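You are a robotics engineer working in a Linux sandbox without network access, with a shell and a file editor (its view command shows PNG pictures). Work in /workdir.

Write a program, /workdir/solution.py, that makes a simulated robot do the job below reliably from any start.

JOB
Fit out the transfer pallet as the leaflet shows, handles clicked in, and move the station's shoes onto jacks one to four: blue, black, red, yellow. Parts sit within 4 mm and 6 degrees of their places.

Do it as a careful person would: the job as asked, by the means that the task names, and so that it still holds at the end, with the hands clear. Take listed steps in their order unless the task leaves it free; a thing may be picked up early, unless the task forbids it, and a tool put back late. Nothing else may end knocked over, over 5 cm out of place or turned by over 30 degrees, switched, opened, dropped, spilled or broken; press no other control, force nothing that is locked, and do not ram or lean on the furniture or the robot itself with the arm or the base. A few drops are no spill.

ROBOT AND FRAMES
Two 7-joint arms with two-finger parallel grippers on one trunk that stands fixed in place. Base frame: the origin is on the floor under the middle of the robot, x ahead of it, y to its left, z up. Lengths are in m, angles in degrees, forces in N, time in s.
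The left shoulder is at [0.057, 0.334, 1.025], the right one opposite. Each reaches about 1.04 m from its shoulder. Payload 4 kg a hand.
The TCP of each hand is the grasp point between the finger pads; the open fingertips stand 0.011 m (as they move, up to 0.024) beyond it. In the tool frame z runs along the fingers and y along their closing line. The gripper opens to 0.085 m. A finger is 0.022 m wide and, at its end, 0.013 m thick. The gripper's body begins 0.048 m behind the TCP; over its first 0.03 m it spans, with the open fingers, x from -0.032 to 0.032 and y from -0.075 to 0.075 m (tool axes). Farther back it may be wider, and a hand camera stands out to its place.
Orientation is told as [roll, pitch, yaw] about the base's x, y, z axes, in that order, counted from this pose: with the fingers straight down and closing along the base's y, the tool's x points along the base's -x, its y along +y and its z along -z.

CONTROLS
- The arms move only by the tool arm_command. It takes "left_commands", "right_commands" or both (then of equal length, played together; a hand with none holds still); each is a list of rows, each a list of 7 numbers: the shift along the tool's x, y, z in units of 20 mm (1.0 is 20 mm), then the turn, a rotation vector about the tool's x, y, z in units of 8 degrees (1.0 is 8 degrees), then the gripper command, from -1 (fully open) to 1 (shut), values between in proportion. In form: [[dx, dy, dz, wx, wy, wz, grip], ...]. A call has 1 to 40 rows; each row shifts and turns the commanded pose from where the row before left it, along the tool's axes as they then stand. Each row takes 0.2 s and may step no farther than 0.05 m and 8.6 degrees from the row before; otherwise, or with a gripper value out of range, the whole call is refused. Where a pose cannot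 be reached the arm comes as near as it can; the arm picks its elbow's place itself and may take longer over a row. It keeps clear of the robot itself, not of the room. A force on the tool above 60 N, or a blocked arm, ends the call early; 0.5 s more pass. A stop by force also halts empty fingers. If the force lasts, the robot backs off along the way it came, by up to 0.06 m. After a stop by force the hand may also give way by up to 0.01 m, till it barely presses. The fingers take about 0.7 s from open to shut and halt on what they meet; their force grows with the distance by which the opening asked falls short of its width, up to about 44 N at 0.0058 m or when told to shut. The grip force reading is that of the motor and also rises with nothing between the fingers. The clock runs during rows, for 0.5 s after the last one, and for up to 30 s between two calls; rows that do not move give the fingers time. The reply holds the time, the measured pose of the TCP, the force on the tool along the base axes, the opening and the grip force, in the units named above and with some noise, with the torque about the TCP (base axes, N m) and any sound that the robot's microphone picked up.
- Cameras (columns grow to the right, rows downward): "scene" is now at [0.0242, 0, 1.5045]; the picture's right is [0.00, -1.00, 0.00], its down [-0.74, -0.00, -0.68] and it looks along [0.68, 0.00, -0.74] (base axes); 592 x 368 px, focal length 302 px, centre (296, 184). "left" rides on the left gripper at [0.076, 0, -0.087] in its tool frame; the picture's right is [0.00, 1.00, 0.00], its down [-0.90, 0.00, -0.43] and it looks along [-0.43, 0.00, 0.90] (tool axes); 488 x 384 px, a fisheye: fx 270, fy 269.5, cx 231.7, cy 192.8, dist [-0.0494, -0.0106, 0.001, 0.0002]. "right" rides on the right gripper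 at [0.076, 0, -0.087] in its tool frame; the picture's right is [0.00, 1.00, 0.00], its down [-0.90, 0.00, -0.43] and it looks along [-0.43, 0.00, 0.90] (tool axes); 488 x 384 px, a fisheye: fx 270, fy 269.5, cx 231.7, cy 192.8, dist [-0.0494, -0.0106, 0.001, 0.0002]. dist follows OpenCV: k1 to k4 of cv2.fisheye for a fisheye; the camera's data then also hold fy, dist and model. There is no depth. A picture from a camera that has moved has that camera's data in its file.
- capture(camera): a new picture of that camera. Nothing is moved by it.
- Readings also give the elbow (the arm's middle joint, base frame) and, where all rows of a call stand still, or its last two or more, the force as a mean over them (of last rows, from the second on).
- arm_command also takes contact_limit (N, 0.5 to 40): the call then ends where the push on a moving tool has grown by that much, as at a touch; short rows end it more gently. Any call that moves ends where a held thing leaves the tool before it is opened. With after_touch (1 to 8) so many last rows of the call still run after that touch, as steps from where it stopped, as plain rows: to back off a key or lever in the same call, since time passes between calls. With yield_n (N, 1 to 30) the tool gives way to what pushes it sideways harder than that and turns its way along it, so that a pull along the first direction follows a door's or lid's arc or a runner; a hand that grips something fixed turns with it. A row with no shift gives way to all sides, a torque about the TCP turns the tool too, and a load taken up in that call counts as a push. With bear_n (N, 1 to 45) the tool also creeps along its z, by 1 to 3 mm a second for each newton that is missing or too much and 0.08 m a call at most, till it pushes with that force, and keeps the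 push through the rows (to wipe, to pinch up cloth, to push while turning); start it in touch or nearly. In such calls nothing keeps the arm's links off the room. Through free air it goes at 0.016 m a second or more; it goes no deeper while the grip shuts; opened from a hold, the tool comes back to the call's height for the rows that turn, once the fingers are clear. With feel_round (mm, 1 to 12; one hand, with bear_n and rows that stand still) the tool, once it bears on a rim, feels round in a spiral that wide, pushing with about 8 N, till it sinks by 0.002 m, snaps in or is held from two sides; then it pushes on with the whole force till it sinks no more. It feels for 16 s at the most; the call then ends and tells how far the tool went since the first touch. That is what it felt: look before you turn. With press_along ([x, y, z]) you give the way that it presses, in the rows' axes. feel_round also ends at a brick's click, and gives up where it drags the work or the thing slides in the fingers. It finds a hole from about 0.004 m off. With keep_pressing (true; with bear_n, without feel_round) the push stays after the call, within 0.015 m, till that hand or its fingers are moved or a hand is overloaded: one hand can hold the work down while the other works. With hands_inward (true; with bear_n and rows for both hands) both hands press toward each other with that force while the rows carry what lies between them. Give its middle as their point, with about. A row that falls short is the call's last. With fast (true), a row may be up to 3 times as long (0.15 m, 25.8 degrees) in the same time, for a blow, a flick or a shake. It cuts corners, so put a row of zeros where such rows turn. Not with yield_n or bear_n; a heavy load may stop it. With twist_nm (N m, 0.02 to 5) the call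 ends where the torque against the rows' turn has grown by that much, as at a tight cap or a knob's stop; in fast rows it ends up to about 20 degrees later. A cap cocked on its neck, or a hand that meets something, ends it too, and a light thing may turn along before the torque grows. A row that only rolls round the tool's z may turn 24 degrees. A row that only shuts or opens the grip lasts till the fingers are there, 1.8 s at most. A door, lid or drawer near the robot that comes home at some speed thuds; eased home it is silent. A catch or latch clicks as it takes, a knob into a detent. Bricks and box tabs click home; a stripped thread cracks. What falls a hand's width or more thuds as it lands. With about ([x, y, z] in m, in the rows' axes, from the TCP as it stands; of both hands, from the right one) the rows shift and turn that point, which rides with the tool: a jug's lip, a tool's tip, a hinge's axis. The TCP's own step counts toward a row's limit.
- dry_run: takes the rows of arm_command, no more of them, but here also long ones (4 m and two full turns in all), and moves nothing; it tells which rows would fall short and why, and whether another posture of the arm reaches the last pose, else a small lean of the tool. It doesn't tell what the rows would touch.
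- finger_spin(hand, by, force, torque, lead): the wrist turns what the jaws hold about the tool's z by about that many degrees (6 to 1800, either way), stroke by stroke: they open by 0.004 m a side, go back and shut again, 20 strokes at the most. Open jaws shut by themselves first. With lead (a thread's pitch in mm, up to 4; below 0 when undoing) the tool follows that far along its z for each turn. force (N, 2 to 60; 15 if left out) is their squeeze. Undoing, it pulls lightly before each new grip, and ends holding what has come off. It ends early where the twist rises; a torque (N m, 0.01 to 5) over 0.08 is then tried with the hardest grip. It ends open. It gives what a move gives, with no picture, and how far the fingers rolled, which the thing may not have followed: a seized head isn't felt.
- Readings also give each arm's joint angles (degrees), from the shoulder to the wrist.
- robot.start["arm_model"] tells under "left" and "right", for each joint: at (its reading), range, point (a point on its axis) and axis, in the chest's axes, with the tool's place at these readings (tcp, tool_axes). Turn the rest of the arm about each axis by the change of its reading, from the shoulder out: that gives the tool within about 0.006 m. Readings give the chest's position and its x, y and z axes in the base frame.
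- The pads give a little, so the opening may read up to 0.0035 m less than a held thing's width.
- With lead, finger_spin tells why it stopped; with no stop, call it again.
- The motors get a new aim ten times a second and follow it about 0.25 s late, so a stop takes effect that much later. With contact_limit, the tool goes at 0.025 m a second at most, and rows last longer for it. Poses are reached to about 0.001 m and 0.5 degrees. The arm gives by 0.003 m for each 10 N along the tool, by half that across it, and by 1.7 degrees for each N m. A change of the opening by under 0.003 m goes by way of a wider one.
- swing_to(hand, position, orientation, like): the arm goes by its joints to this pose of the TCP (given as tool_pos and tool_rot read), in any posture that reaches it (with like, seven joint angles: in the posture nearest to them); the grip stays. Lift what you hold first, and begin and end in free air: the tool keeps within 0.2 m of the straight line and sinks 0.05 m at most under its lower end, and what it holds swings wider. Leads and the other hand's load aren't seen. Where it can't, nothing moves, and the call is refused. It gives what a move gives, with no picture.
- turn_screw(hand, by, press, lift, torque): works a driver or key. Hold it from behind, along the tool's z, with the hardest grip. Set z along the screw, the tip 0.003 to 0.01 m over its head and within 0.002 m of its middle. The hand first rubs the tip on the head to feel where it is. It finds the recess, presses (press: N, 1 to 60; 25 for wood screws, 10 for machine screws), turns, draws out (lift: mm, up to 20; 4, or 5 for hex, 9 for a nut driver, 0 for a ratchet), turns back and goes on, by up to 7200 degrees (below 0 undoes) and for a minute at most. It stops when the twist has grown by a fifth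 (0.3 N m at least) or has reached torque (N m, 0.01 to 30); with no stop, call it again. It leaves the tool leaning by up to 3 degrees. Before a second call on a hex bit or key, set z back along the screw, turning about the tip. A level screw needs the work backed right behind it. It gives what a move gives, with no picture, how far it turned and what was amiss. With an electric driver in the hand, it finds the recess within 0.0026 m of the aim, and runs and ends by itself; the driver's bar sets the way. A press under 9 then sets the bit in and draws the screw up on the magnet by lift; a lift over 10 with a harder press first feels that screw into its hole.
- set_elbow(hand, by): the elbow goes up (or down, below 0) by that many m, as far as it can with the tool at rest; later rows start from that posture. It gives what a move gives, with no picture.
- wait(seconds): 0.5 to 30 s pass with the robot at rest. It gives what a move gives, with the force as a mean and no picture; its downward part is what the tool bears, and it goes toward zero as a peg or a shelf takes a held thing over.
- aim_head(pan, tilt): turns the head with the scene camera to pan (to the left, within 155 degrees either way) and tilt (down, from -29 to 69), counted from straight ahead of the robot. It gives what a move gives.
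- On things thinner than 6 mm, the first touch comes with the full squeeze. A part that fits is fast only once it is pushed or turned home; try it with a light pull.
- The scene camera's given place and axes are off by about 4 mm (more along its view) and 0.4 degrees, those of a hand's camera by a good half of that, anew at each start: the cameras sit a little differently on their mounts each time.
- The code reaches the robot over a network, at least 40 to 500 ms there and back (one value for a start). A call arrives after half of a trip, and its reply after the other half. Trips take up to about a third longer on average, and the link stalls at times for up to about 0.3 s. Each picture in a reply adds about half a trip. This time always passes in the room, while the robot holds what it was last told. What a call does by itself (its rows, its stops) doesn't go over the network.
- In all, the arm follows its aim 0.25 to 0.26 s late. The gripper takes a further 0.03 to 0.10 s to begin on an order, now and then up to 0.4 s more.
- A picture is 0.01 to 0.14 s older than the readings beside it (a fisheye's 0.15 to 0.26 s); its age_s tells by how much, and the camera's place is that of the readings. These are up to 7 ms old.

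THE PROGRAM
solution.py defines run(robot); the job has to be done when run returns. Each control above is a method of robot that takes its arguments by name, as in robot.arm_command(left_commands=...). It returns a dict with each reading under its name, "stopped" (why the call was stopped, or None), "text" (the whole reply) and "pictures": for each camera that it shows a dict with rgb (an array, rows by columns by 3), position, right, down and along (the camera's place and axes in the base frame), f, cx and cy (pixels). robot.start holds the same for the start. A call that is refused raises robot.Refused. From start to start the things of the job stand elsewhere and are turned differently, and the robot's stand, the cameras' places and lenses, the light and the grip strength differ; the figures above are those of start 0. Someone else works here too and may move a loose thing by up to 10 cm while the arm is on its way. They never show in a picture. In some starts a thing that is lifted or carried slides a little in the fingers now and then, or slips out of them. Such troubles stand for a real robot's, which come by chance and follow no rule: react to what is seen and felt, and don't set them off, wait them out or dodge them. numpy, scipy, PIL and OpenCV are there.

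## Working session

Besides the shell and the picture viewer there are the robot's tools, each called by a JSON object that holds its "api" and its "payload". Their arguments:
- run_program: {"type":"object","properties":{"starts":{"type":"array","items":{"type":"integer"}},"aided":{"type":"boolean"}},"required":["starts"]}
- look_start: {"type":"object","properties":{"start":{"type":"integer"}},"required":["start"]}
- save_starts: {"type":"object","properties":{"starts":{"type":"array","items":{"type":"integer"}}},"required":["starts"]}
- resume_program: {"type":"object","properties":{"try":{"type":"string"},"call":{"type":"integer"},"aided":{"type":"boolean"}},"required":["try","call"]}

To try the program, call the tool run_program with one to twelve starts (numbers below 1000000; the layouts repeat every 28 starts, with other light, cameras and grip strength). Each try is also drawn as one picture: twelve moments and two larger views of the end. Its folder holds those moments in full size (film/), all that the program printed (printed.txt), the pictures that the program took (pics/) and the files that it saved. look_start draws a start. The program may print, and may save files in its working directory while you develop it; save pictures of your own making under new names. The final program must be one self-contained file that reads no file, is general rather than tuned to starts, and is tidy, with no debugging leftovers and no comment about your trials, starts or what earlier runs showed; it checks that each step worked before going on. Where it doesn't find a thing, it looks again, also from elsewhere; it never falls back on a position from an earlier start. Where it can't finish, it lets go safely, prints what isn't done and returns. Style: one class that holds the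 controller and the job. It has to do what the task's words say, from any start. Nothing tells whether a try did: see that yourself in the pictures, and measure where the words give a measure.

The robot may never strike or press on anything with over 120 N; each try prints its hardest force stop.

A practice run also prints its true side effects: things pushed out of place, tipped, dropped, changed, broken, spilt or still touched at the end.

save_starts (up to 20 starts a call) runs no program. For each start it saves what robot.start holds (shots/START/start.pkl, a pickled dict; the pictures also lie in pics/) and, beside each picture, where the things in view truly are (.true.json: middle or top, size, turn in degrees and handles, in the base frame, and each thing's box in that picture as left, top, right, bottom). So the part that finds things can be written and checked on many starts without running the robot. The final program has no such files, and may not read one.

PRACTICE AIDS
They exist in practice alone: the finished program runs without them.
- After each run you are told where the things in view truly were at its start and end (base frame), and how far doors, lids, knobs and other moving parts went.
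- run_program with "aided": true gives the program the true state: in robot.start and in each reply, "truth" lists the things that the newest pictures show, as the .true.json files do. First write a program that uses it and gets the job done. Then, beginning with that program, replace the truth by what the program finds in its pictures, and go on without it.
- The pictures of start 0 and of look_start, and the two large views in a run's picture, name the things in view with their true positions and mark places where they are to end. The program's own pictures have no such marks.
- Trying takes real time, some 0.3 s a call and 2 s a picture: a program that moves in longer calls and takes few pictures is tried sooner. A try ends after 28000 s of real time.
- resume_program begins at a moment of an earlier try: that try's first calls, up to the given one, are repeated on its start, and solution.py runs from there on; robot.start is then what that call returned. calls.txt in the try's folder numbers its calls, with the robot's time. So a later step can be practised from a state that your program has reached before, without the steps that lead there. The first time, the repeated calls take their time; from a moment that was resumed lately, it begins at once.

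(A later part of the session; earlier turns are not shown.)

{"api": "run_program", "payload": {"starts": [270,271,272,273,274,275,276,277,278,279]}}

```text
start 270: the program ran to its end; ended at 1057 s after 515 calls; force stops 0; side effects: none; picture: runs/033_start270/film.png
truly, at the start (base frame, m): jack post middle [0.705, 0.417, 0.774], turned 143.0 degrees; toe rest middle [0.643, -0.035, 0.788], turned 98.0 degrees; jack post middle [0.593, 0.23, 0.778], turned -90.0 degrees; toe rest middle [0.558, 0.023, 0.788], turned 99.0 degrees; jack post middle [0.593, 0.16, 0.778], turned -90.0 degrees; toe rest middle [0.551, -0.15, 0.788], turned 64.0 degrees; jack post middle [0.593, 0.09, 0.778], turned -90.0 degrees; toe rest middle [0.618, -0.519, 0.788], turned 124.0 degrees; small lasted shoe middle [0.759, 0.319, 0.828], turned 180.0 degrees; small lasted shoe middle [0.759, 0.231, 0.828], turned 180.0 degrees; small lasted shoe middle [0.759, 0.143, 0.828], turned 180.0 degrees; small lasted shoe middle [0.759, 0.055, 0.828], turned 180.0 degrees; pallet handle middle [0.593, -0.255, 0.774], turned 0.0 degrees; pallet handle middle [0.593, -0.38, 0.774], turned 0.0 degrees; transfer pallet middle [0.76, -0.245, 0.752], turned -90.0 degrees
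truly, at the end (base frame, m): jack post middle [0.818, -0.113, 0.784], turned 90.0 degrees; toe rest middle [0.701, -0.201, 0.798], turned 90.0 degrees; toe rest middle [0.702, -0.113, 0.798], turned -89.0 degrees; jack post middle [0.818, -0.288, 0.784], turned -89.0 degrees; toe rest middle [0.702, -0.289, 0.798], turned 90.0 degrees; jack post middle [0.818, -0.377, 0.784], turned 90.0 degrees; toe rest middle [0.703, -0.377, 0.798], turned 90.0 degrees; small lasted shoe middle [0.758, -0.286, 0.841], turned 179.0 degrees; small lasted shoe middle [0.759, -0.112, 0.841], turned -179.0 degrees; small lasted shoe middle [0.76, -0.374, 0.841], turned 179.0 degrees; small lasted shoe middle [0.758, -0.199, 0.841], turned 180.0 degrees; pallet handle middle [0.76, -0.048, 0.781], turned -90.0 degrees; pallet handle middle [0.76, -0.442, 0.781], turned 90.0 degrees; scrap tray middle [0.645, 0.9, 0.755], turned -90.0 degrees
The pallet is fitted out.

start 271: the program ran to its end; ended at 1226 s after 595 calls; force stops 0; side effects: none; picture: runs/033_start271/film.png
truly, at the start (base frame, m): jack post middle [0.565, 0.367, 0.774], turned -65.0 degrees; toe rest middle [0.527, -0.012, 0.788], turned -133.0 degrees; jack post middle [0.532, 0.196, 0.774], turned -12.0 degrees; toe rest middle [0.532, -0.061, 0.788], turned -1.0 degrees; jack post middle [0.593, 0.11, 0.778], turned -90.0 degrees; toe rest middle [0.629, -0.089, 0.788], turned -120.0 degrees; jack post middle [0.593, 0.04, 0.778], turned -90.0 degrees; toe rest middle [0.517, -0.302, 0.788], turned 72.0 degrees; small lasted shoe middle [0.734, 0.349, 0.782], turned -48.0 degrees; small lasted shoe middle [0.759, 0.181, 0.828], turned 180.0 degrees; small lasted shoe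 middle [0.759, 0.093, 0.828], turned 180.0 degrees; small lasted shoe middle [0.759, 0.005, 0.828], turned 180.0 degrees; pallet handle middle [0.593, -0.305, 0.774], turned 0.0 degrees; pallet handle middle [0.593, -0.43, 0.774], turned 0.0 degrees; transfer pallet middle [0.76, -0.295, 0.752], turned -90.0 degrees
truly, at the end (base frame, m): jack post middle [0.818, -0.163, 0.784], turned -91.0 degrees; toe rest middle [0.702, -0.163, 0.798], turned -89.0 degrees; jack post middle [0.818, -0.251, 0.784], turned -89.0 degrees; toe rest middle [0.702, -0.251, 0.798], turned 91.0 degrees; jack post middle [0.818, -0.339, 0.784], turned -90.0 degrees; toe rest middle [0.702, -0.339, 0.798], turned 90.0 degrees; jack post middle [0.818, -0.427, 0.784], turned -92.0 degrees; toe rest middle [0.703, -0.427, 0.798], turned -91.0 degrees; small lasted shoe middle [0.758, -0.338, 0.841], turned 180.0 degrees; small lasted shoe middle [0.76, -0.161, 0.841], turned -180.0 degrees; small lasted shoe middle [0.759, -0.424, 0.841], turned 179.0 degrees; small lasted shoe middle [0.759, -0.25, 0.841], turned -180.0 degrees; pallet handle middle [0.76, -0.098, 0.781], turned 90.0 degrees; pallet handle middle [0.76, -0.492, 0.781], turned 90.0 degrees; scrap tray middle [0.645, 0.85, 0.755], turned -90.0 degrees
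Setback: the left hand met something on its way to the red
Setback: the red is not where it was
The pallet is fitted out.

start 272: the program ran to its end; ended at 1061 s after 504 calls; force stops 0; side effects: none; picture: runs/033_start272/film.png
truly, at the start (base frame, m): jack post middle [0.548, 0.395, 0.774], turned -130.0 degrees; toe rest middle [0.544, -0.142, 0.788], turned 29.0 degrees; jack post middle [0.593, 0.33, 0.778], turned -90.0 degrees; toe rest middle [0.534, 0.07, 0.788], turned 92.0 degrees; jack post middle [0.543, 0.237, 0.774], turned -77.0 degrees; toe rest middle [0.639, -0.131, 0.788], turned 115.0 degrees; jack post middle [0.637, 0.084, 0.774], turned 0.0 degrees; toe rest middle [0.544, -0.25, 0.788], turned 135.0 degrees; small lasted shoe middle [0.759, 0.419, 0.828], turned 180.0 degrees; small lasted shoe middle [0.759, 0.331, 0.828], turned 180.0 degrees; small lasted shoe middle [0.759, 0.243, 0.828], turned 180.0 degrees; small lasted shoe middle [0.759, 0.155, 0.828], turned 180.0 degrees; pallet handle middle [0.593, -0.155, 0.774], turned 0.0 degrees; pallet handle middle [0.593, -0.28, 0.774], turned 0.0 degrees
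truly, at the end (base frame, m): jack post middle [0.818, -0.012, 0.784], turned 90.0 degrees; toe rest middle [0.703, -0.189, 0.798], turned 90.0 degrees; toe rest middle [0.702, -0.013, 0.798], turned 90.0 degrees; toe rest middle [0.701, -0.101, 0.798], turned 90.0 degrees; jack post middle [0.818, -0.277, 0.784], turned -90.0 degrees; toe rest middle [0.703, -0.276, 0.798], turned -90.0 degrees; small lasted shoe middle [0.76, -0.186, 0.841], turned 178.0 degrees; small lasted shoe middle [0.759, -0.01, 0.841], turned 180.0 degrees; small lasted shoe middle [0.759, -0.277, 0.841], turned -178.0 degrees; small lasted shoe middle [0.759, -0.1, 0.841], turned -179.0 degrees; pallet handle middle [0.76, 0.052, 0.781], turned -90.0 degrees; pallet handle middle [0.76, -0.342, 0.781], turned -90.0 degrees
The pallet is fitted out.

start 273: the program ran to its end; ended at 2335 s after 999 calls; force stops 0; side effects: none; picture: runs/033_start273/film.png
truly, at the start (base frame, m): jack post middle [0.552, 0.228, 0.774], turned -175.0 degrees; toe rest middle [0.531, 0.058, 0.788], turned -103.0 degrees; jack post middle [0.604, 0.365, 0.774], turned 54.0 degrees; toe rest middle [0.54, -0.189, 0.788], turned 91.0 degrees; jack post middle [0.593, 0.16, 0.778], turned -90.0 degrees; toe rest middle [0.636, -0.037, 0.788], turned 26.0 degrees; jack post middle [0.593, 0.09, 0.778], turned -90.0 degrees; toe rest middle [0.634, -0.324, 0.788], turned 66.0 degrees; small lasted shoe middle [0.726, 0.402, 0.772], turned -171.0 degrees; small lasted shoe middle [0.759, 0.231, 0.828], turned 180.0 degrees; small lasted shoe middle [0.759, 0.143, 0.828], turned 180.0 degrees; small lasted shoe middle [0.759, 0.055, 0.828], turned 180.0 degrees; pallet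 handle middle [0.593, -0.255, 0.774], turned 0.0 degrees; pallet handle middle [0.593, -0.38, 0.774], turned 0.0 degrees; transfer pallet middle [0.76, -0.245, 0.752], turned -90.0 degrees
truly, at the end (base frame, m): toe rest middle [0.702, -0.113, 0.798], turned -91.0 degrees; jack post middle [0.818, -0.113, 0.784], turned 91.0 degrees; toe rest middle [0.701, -0.289, 0.798], turned 90.0 degrees; jack post middle [0.818, -0.289, 0.784], turned -91.0 degrees; toe rest middle [0.702, -0.201, 0.798], turned 89.0 degrees; jack post middle [0.818, -0.377, 0.784], turned -90.0 degrees; toe rest middle [0.701, -0.377, 0.798], turned -90.0 degrees; small lasted shoe middle [0.759, -0.286, 0.841], turned 179.0 degrees; small lasted shoe middle [0.759, -0.111, 0.841], turned 179.0 degrees; small lasted shoe middle [0.76, -0.375, 0.841], turned 179.0 degrees; small lasted shoe middle [0.759, -0.199, 0.841], turned -180.0 degrees; pallet handle middle [0.76, -0.048, 0.781], turned -90.0 degrees; pallet handle middle [0.76, -0.442, 0.781], turned -90.0 degrees; scrap tray middle [0.645, 0.9, 0.755], turned -90.0 degrees
Setback: the black has slid in the fingers
Setback: the black has slid in the fingers
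Setback: the red has slid in the fingers
Setback: the right hand did not get where it was sent
Setback: the right hand did not get where it was sent
The pallet is fitted out.

start 274: the program ran to its end; ended at 1008 s after 478 calls; force stops 0; side effects: none; picture: runs/033_start274/film.png
truly, at the start (base frame, m): jack post middle [0.637, 0.323, 0.774], turned 109.0 degrees; toe rest middle [0.546, -0.079, 0.788], turned 33.0 degrees; jack post middle [0.548, 0.112, 0.774], turned 111.0 degrees; toe rest middle [0.516, -0.182, 0.788], turned 79.0 degrees; jack post middle [0.555, 0.329, 0.774], turned -74.0 degrees; toe rest middle [0.515, -0.015, 0.788], turned -79.0 degrees; jack post middle [0.593, -0.01, 0.778], turned -90.0 degrees; toe rest middle [0.533, 0.035, 0.788], turned -23.0 degrees; small lasted shoe middle [0.759, 0.364, 0.765], turned 15.0 degrees; small lasted shoe middle [0.759, 0.131, 0.828], turned 180.0 degrees; small lasted shoe middle [0.759, 0.043, 0.828], turned 180.0 degrees; small lasted shoe middle [0.759, -0.045, 0.828], turned 180.0 degrees; pallet handle middle [0.593, -0.355, 0.774], turned 0.0 degrees; pallet handle middle [0.593, -0.48, 0.774], turned 0.0 degrees; transfer pallet middle [0.76, -0.345, 0.752], turned -90.0 degrees
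truly, at the end (base frame, m): toe rest middle [0.702, -0.39, 0.798], turned -90.0 degrees; jack post middle [0.818, -0.389, 0.784], turned -90.0 degrees; toe rest middle [0.702, -0.477, 0.798], turned -90.0 degrees; jack post middle [0.818, -0.302, 0.784], turned -91.0 degrees; toe rest middle [0.701, -0.301, 0.798], turned -90.0 degrees; jack post middle [0.818, -0.477, 0.784], turned -90.0 degrees; toe rest middle [0.702, -0.212, 0.798], turned -90.0 degrees; small lasted shoe middle [0.759, -0.388, 0.841], turned -179.0 degrees; small lasted shoe middle [0.759, -0.211, 0.841], turned 180.0 degrees; small lasted shoe middle [0.758, -0.475, 0.841], turned 180.0 degrees; small lasted shoe middle [0.759, -0.3, 0.841], turned 180.0 degrees; pallet handle middle [0.76, -0.148, 0.781], turned 90.0 degrees; pallet handle middle [0.76, -0.542, 0.781], turned 90.0 degrees; scrap tray middle [0.645, 0.8, 0.755], turned -90.0 degrees
Setback: the post has shifted
The pallet is fitted out.

start 275: the program ran to its end; ended at 1188 s after 547 calls; force stops 0; side effects: none; picture: runs/033_start275/film.png
truly, at the start (base frame, m): jack post middle [0.566, 0.356, 0.774], turned 116.0 degrees; toe rest middle [0.548, -0.14, 0.788], turned -150.0 degrees; jack post middle [0.593, 0.18, 0.778], turned -90.0 degrees; toe rest middle [0.634, -0.324, 0.788], turned -175.0 degrees; jack post middle [0.636, 0.246, 0.774], turned 90.0 degrees; toe rest middle [0.551, -0.357, 0.788], turned 83.0 degrees; jack post middle [0.551, 0.006, 0.774], turned -22.0 degrees; toe rest middle [0.552, -0.231, 0.788], turned -41.0 degrees; small lasted shoe middle [0.693, 0.365, 0.772], turned -179.0 degrees; small lasted shoe middle [0.759, 0.181, 0.828], turned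 180.0 degrees; small lasted shoe middle [0.759, 0.093, 0.828], turned 180.0 degrees; small lasted shoe middle [0.759, 0.005, 0.828], turned 180.0 degrees; pallet handle middle [0.593, -0.305, 0.774], turned 0.0 degrees; pallet handle middle [0.593, -0.43, 0.774], turned 0.0 degrees
truly, at the end (base frame, m): jack post middle [0.818, -0.163, 0.784], turned 90.0 degrees; toe rest middle [0.701, -0.163, 0.798], turned -90.0 degrees; jack post middle [0.818, -0.339, 0.784], turned -90.0 degrees; toe rest middle [0.702, -0.339, 0.798], turned 90.0 degrees; jack post middle [0.818, -0.251, 0.784], turned 90.0 degrees; toe rest middle [0.702, -0.426, 0.798], turned -90.0 degrees; jack post middle [0.818, -0.427, 0.784], turned -90.0 degrees; toe rest middle [0.702, -0.251, 0.798], turned 90.0 degrees; small lasted shoe middle [0.759, -0.337, 0.841], turned -180.0 degrees; small lasted shoe middle [0.759, -0.161, 0.841], turned -180.0 degrees; small lasted shoe middle [0.76, -0.426, 0.841], turned -179.0 degrees; small lasted shoe middle [0.759, -0.25, 0.841], turned -179.0 degrees; pallet handle middle [0.76, -0.098, 0.781], turned 89.0 degrees; pallet handle middle [0.76, -0.492, 0.781], turned 90.0 degrees; scrap tray middle [0.645, 0.85, 0.755], turned -90.0 degrees
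The pallet is fitted out.

start 276: the program ran to its end; ended at 1571 s after 741 calls; force stops 0; side effects: none; picture: runs/033_start276/film.png
truly, at the start (base frame, m): jack post middle [0.544, 0.06, 0.774], turned -171.0 degrees; toe rest middle [0.547, -0.034, 0.788], turned 13.0 degrees; jack post middle [0.559, 0.467, 0.774], turned -22.0 degrees; toe rest middle [0.634, -0.244, 0.788], turned -25.0 degrees; jack post middle [0.541, 0.222, 0.774], turned -32.0 degrees; toe rest middle [0.551, -0.288, 0.788], turned -141.0 degrees; jack post middle [0.593, 0.14, 0.778], turned -90.0 degrees; toe rest middle [0.527, -0.197, 0.788], turned 5.0 degrees; small lasted shoe middle [0.772, 0.445, 0.772], turned 172.0 degrees; small lasted shoe middle [0.759, 0.281, 0.828], turned 180.0 degrees; small lasted shoe middle [0.759, 0.193, 0.828], turned 180.0 degrees; small lasted shoe middle [0.759, 0.105, 0.828], turned 180.0 degrees; pallet handle middle [0.593, -0.205, 0.774], turned 0.0 degrees; pallet handle middle [0.593, -0.33, 0.774], turned 0.0 degrees; transfer pallet middle [0.76, -0.195, 0.752], turned -90.0 degrees
truly, at the end (base frame, m): jack post middle [0.817, -0.327, 0.784], turned 90.0 degrees; toe rest middle [0.702, -0.064, 0.798], turned 90.0 degrees; jack post middle [0.818, -0.063, 0.784], turned -90.0 degrees; toe rest middle [0.702, -0.239, 0.798], turned 89.0 degrees; toe rest middle [0.702, -0.327, 0.798], turned -90.0 degrees; jack post middle [0.818, -0.239, 0.784], turned -90.0 degrees; toe rest middle [0.702, -0.15, 0.798], turned 90.0 degrees; small lasted shoe middle [0.759, -0.237, 0.841], turned -180.0 degrees; small lasted shoe middle [0.759, -0.061, 0.841], turned 180.0 degrees; small lasted shoe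 middle [0.758, -0.323, 0.841], turned 178.0 degrees; small lasted shoe middle [0.759, -0.147, 0.841], turned 178.0 degrees; pallet handle middle [0.76, 0.002, 0.781], turned 90.0 degrees; pallet handle middle [0.76, -0.392, 0.781], turned -90.0 degrees; scrap tray middle [0.645, 0.95, 0.755], turned -90.0 degrees
Setback: the rest does not go into its place
Setback: the rest has left the right hand
Setback: the right hand did not get where it was sent
The pallet is fitted out.

start 277: the program ran to its end; ended at 965 s after 498 calls; force stops 0; side effects: none; picture: runs/033_start277/film.png
truly, at the start (base frame, m): jack post middle [0.542, 0.26, 0.774], turned -168.0 degrees; toe rest middle [0.629, -0.1, 0.788], turned -126.0 degrees; jack post middle [0.629, 0.439, 0.774], turned 89.0 degrees; toe rest middle [0.636, -0.246, 0.788], turned -21.0 degrees; jack post middle [0.593, 0.16, 0.778], turned -90.0 degrees; toe rest middle [0.535, 0.091, 0.788], turned 95.0 degrees; jack post middle [0.593, 0.09, 0.778], turned -90.0 degrees; toe rest middle [0.523, 0.034, 0.788], turned 16.0 degrees; small lasted shoe middle [0.759, 0.319, 0.828], turned 180.0 degrees; small lasted shoe middle [0.759, 0.231, 0.828], turned 180.0 degrees; small lasted shoe middle [0.759, 0.143, 0.828], turned 180.0 degrees; small lasted shoe middle [0.759, 0.055, 0.828], turned 180.0 degrees; pallet handle middle [0.593, -0.255, 0.774], turned 0.0 degrees; pallet handle middle [0.593, -0.38, 0.774], turned 0.0 degrees; transfer pallet middle [0.76, -0.245, 0.752], turned -90.0 degrees
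truly, at the end (base frame, m): toe rest middle [0.702, -0.289, 0.798], turned -90.0 degrees; jack post middle [0.819, -0.113, 0.784], turned -90.0 degrees; toe rest middle [0.702, -0.376, 0.798], turned -90.0 degrees; jack post middle [0.818, -0.289, 0.784], turned -90.0 degrees; toe rest middle [0.704, -0.113, 0.798], turned 90.0 degrees; jack post middle [0.818, -0.377, 0.784], turned -90.0 degrees; toe rest middle [0.702, -0.201, 0.798], turned 89.0 degrees; small lasted shoe middle [0.759, -0.287, 0.841], turned 180.0 degrees; small lasted shoe middle [0.76, -0.111, 0.841], turned 180.0 degrees; small lasted shoe middle [0.759, -0.374, 0.841], turned 179.0 degrees; small lasted shoe middle [0.76, -0.198, 0.841], turned 179.0 degrees; pallet handle middle [0.76, -0.048, 0.781], turned -90.0 degrees; pallet handle middle [0.76, -0.442, 0.781], turned 90.0 degrees; scrap tray middle [0.645, 0.9, 0.755], turned -90.0 degrees
Setback: the rest has left the right hand
The pallet is fitted out.

start 278: the program ran to its end; ended at 1130 s after 458 calls; force stops 0; side effects: none; picture: runs/033_start278/film.png
truly, at the start (base frame, m): jack post middle [0.629, 0.342, 0.774], turned 122.0 degrees; toe rest middle [0.519, -0.082, 0.788], turned -62.0 degrees; jack post middle [0.548, 0.271, 0.774], turned 87.0 degrees; toe rest middle [0.528, -0.334, 0.788], turned -120.0 degrees; jack post middle [0.593, 0.06, 0.778], turned -90.0 degrees; toe rest middle [0.646, -0.451, 0.788], turned -88.0 degrees; jack post middle [0.593, -0.01, 0.778], turned -90.0 degrees; toe rest middle [0.545, -0.204, 0.788], turned 115.0 degrees; small lasted shoe middle [0.745, 0.284, 0.774], turned -146.0 degrees; small lasted shoe middle [0.759, 0.131, 0.828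], turned 180.0 degrees; small lasted shoe middle [0.759, 0.043, 0.828], turned 180.0 degrees; small lasted shoe middle [0.759, -0.045, 0.828], turned 180.0 degrees; pallet handle middle [0.593, -0.355, 0.774], turned 0.0 degrees; pallet handle middle [0.593, -0.48, 0.774], turned 0.0 degrees; transfer pallet middle [0.76, -0.345, 0.752], turned -90.0 degrees
truly, at the end (base frame, m): jack post middle [0.818, -0.213, 0.784], turned 90.0 degrees; toe rest middle [0.703, -0.213, 0.798], turned 90.0 degrees; jack post middle [0.818, -0.301, 0.784], turned 90.0 degrees; toe rest middle [0.702, -0.389, 0.798], turned 90.0 degrees; jack post middle [0.818, -0.389, 0.784], turned -90.0 degrees; toe rest middle [0.702, -0.476, 0.798], turned -90.0 degrees; jack post middle [0.818, -0.477, 0.784], turned -90.0 degrees; toe rest middle [0.702, -0.301, 0.798], turned -90.0 degrees; small lasted shoe middle [0.759, -0.387, 0.841], turned 180.0 degrees; small lasted shoe middle [0.759, -0.211, 0.841], turned 180.0 degrees; small lasted shoe middle [0.759, -0.474, 0.841], turned 179.0 degrees; small lasted shoe middle [0.759, -0.299, 0.841], turned 180.0 degrees; pallet handle middle [0.76, -0.148, 0.781], turned 90.0 degrees; pallet handle middle [0.76, -0.542, 0.781], turned -90.0 degrees; scrap tray middle [0.645, 0.8, 0.755], turned -90.0 degrees
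Setback: the right hand did not get where it was sent
The pallet is fitted out.

start 279: the program ran to its end; ended at 1610 s after 735 calls; force stops 0; side effects: none; picture: runs/033_start279/film.png
truly, at the start (base frame, m): jack post middle [0.575, 0.459, 0.774], turned 119.0 degrees; toe rest middle [0.529, 0.259, 0.788], turned 64.0 degrees; jack post middle [0.593, 0.33, 0.778], turned -90.0 degrees; toe rest middle [0.541, 0.002, 0.788], turned 150.0 degrees; jack post middle [0.593, 0.26, 0.778], turned -90.0 degrees; toe rest middle [0.639, -0.112, 0.788], turned 122.0 degrees; jack post middle [0.548, 0.136, 0.774], turned 60.0 degrees; toe rest middle [0.556, -0.165, 0.788], turned -20.0 degrees; small lasted shoe middle [0.712, 0.546, 0.765], turned -1.0 degrees; small lasted shoe middle [0.759, 0.331, 0.828], turned 180.0 degrees; small lasted shoe middle [0.759, 0.243, 0.828], turned 180.0 degrees; small lasted shoe middle [0.759, 0.155, 0.828], turned 180.0 degrees; pallet handle middle [0.593, -0.155, 0.774], turned 0.0 degrees; pallet handle middle [0.593, -0.28, 0.774], turned 0.0 degrees; transfer pallet middle [0.76, -0.145, 0.752], turned -90.0 degrees
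truly, at the end (base frame, m): jack post middle [0.818, -0.013, 0.784], turned -90.0 degrees; toe rest middle [0.702, -0.014, 0.798], turned 90.0 degrees; toe rest middle [0.702, -0.101, 0.798], turned 91.0 degrees; toe rest middle [0.702, -0.189, 0.798], turned -90.0 degrees; jack post middle [0.818, -0.277, 0.784], turned 90.0 degrees; toe rest middle [0.702, -0.277, 0.798], turned 90.0 degrees; small lasted shoe middle [0.759, -0.187, 0.841], turned 179.0 degrees; small lasted shoe middle [0.76, -0.011, 0.841], turned -180.0 degrees; small lasted shoe middle [0.759, -0.274, 0.841], turned 178.0 degrees; small lasted shoe middle [0.758, -0.1, 0.841], turned 179.0 degrees; pallet handle middle [0.76, 0.052, 0.781], turned -90.0 degrees; pallet handle middle [0.76, -0.342, 0.781], turned -90.0 degrees
Setback: the rest has slid in the fingers
Setback: the rest has left the right hand
Setback: the black has slid in the fingers
Setback: the red has shifted
Setback: the red has shifted
The pallet is fitted out.
```

View /workdir/runs/033_start272/film.png

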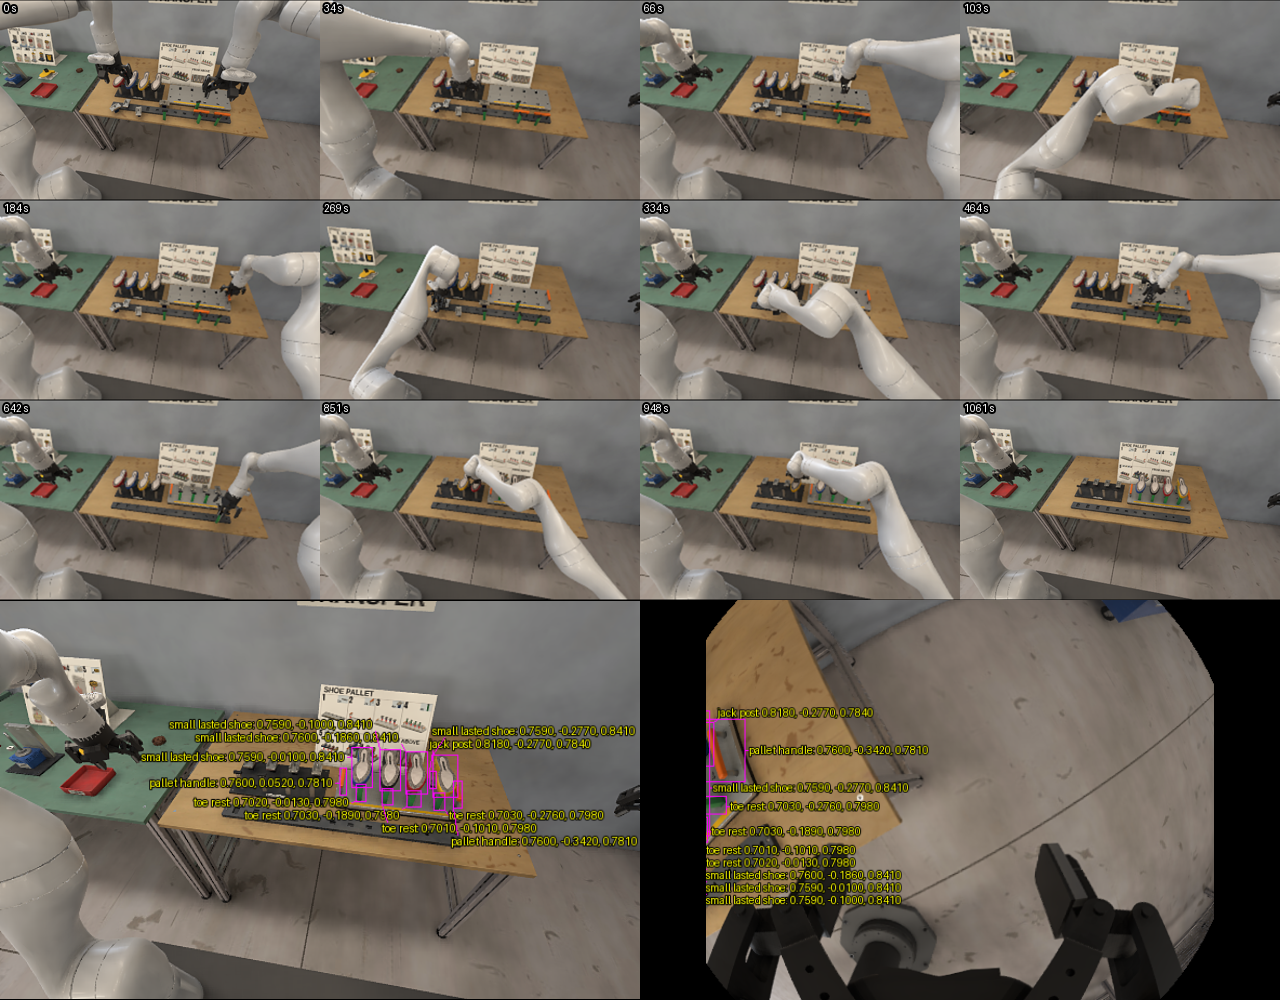

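View /workdir/runs/033_start279/film.png

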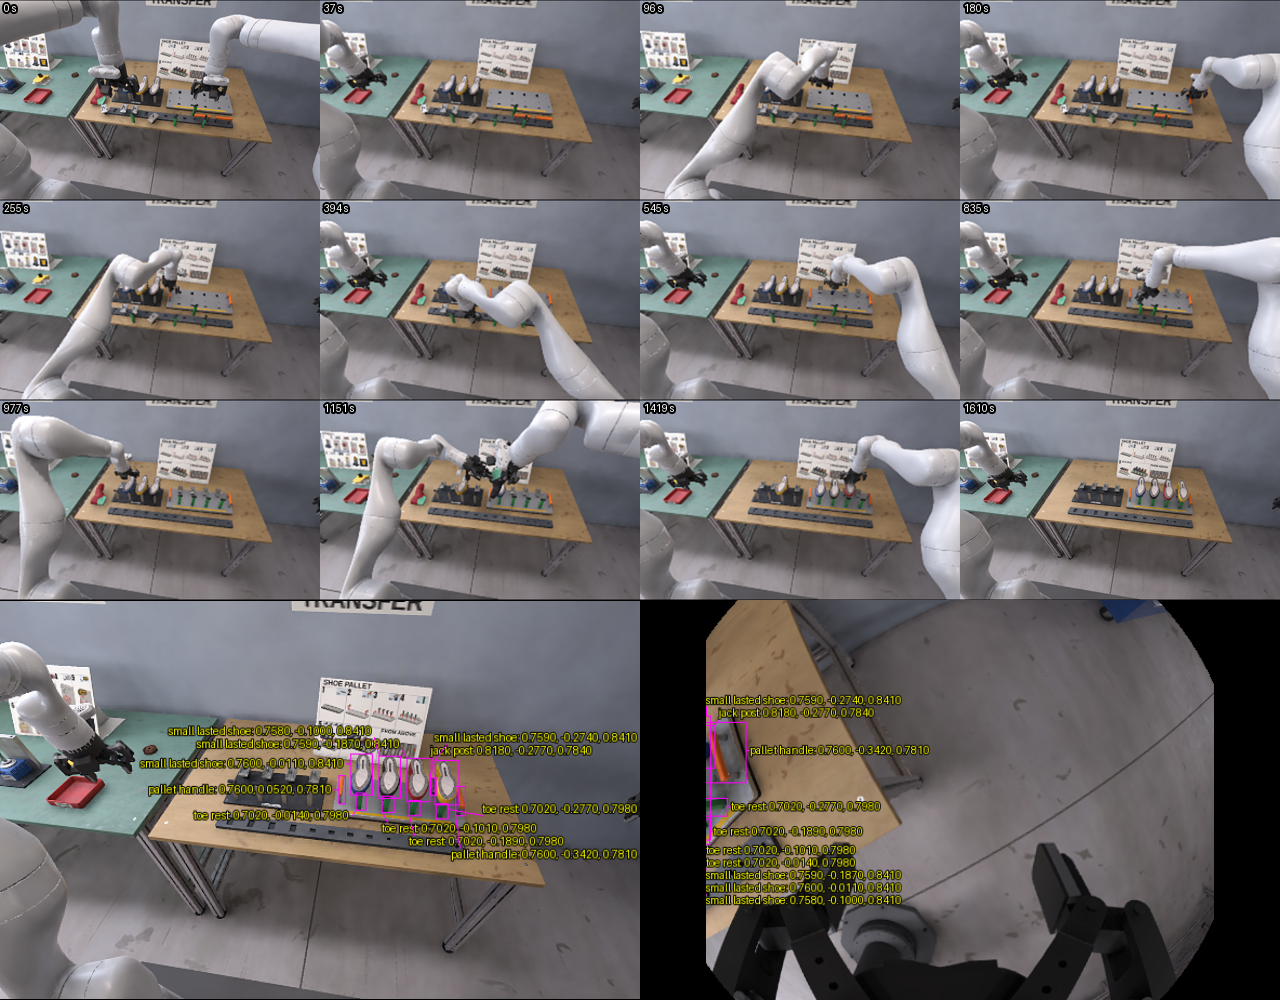

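```bash
cd /workdir; for s in 270 271 272 273 274 275 276 277 278 279; do echo "== $s"; cat runs/033_start$s/printed.txt; done; ls runs/033_start272 runs/033_start272/film; ls runs/033_start272/pics | tail -12
```

```text
== 270
The pallet is fitted out.
== 271
Setback: the left hand met something on its way to the red
Setback: the red is not where it was
The pallet is fitted out.
== 272
The pallet is fitted out.
== 273
Setback: the black has slid in the fingers
Setback: the black has slid in the fingers
Setback: the red has slid in the fingers
Setback: the right hand did not get where it was sent
Setback: the right hand did not get where it was sent
The pallet is fitted out.
== 274
Setback: the post has shifted
The pallet is fitted out.
== 275
The pallet is fitted out.
== 276
Setback: the rest does not go into its place
Setback: the rest has left the right hand
Setback: the right hand did not get where it was sent
The pallet is fitted out.
== 277
Setback: the rest has left the right hand
The pallet is fitted out.
== 278
Setback: the right hand did not get where it was sent
The pallet is fitted out.
== 279
Setback: the rest has slid in the fingers
Setback: the rest has left the right hand
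Setback: the black has slid in the fingers
Setback: the red has shifted
Setback: the red has shifted
The pallet is fitted out.
runs/033_start272:
calls.txt
film
film.png
pics
printed.txt
solution.py

runs/033_start272/film:
00_0s.png
01_34s.png
02_66s.png
03_103s.png
04_184s.png
05_269s.png
06_334s.png
07_464s.png
08_642s.png
09_851s.png
10_948s.png
11_1061s.png
538_right.json
538_right.png
541_right.json
541_right.png
544_right.json
544_right.png
547_right.json
547_right.png
550_right.json
550_right.png
554_right.json
554_right.png
```

```bash
cd /workdir; head -c 1500 runs/033_start271/calls.txt; echo; grep -n -i "stop\|thud\|touch" runs/033_start271/calls.txt | head -40; for s in 270 271 272 273 274 275 276 277 278 279; do echo "== $s $(grep -c -i thud runs/033_start$s/calls.txt)"; done
```

```text
1 7.9 s arm_command
2 14.8 s arm_command
3 15.9 s wait
4 16.1 s capture
5 18.6 s arm_command
6 19.7 s wait
7 19.8 s capture
8 22.4 s arm_command
9 23.6 s wait
10 23.8 s capture
11 26.9 s arm_command
12 28.1 s wait
13 28.2 s capture
14 30.7 s arm_command
15 31.9 s wait
16 32.0 s capture
17 36.2 s arm_command
18 38.5 s arm_command
19 39.6 s wait
20 39.8 s capture
21 42.3 s arm_command
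22 43.5 s wait
23 43.7 s capture
24 47.0 s arm_command
25 48.1 s wait
26 48.2 s capture
27 50.5 s arm_command
28 51.6 s wait
29 51.8 s capture
30 60.9 s arm_command
31 62.0 s wait
32 62.2 s capture
33 65.7 s arm_command
34 66.8 s wait
35 66.9 s capture
36 69.3 s arm_command
37 70.5 s wait
38 70.6 s capture
39 75.1 s arm_command
40 76.2 s wait
41 76.4 s capture
42 79.8 s arm_command
43 85.5 s arm_command
44 86.6 s wait
45 86.7 s capture
46 91.0 s arm_command
47 92.1 s wait
48 92.3 s capture
49 95.8 s arm_command
50 96.9 s wait
51 97.0 s capture
52 102.8 s arm_command
53 103.9 s wait
54 104.1 s capture
55 139.9 s arm_command
56 142.9 s arm_command
57 144.3 s arm_command
58 145.4 s wait
59 145.6 s capture
60 146.8 s arm_command
61 150.3 s arm_command
62 151.4 s wait
63 151.5 s capture
64 152.6 s arm_command
65 154.1 s arm_command
66 155.2 s wait
67 155.4 s capture
68 157.8 s arm_command
69 159.1 s wait
70 159.2 s capture
71 163.2 s arm_command
72 164.3 s wait
73 164.5 s capture
74 168.7 s arm_command
75 172.3 s arm_command
76 173.4 s wait
77 175.0 s arm_command
78 176.5 s arm_command
79 178.8 s arm_c
== 270 0
== 271 0
== 272 0
== 273 0
== 274 0
== 275 0
== 276 0
== 277 0
== 278 0
== 279 0
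```

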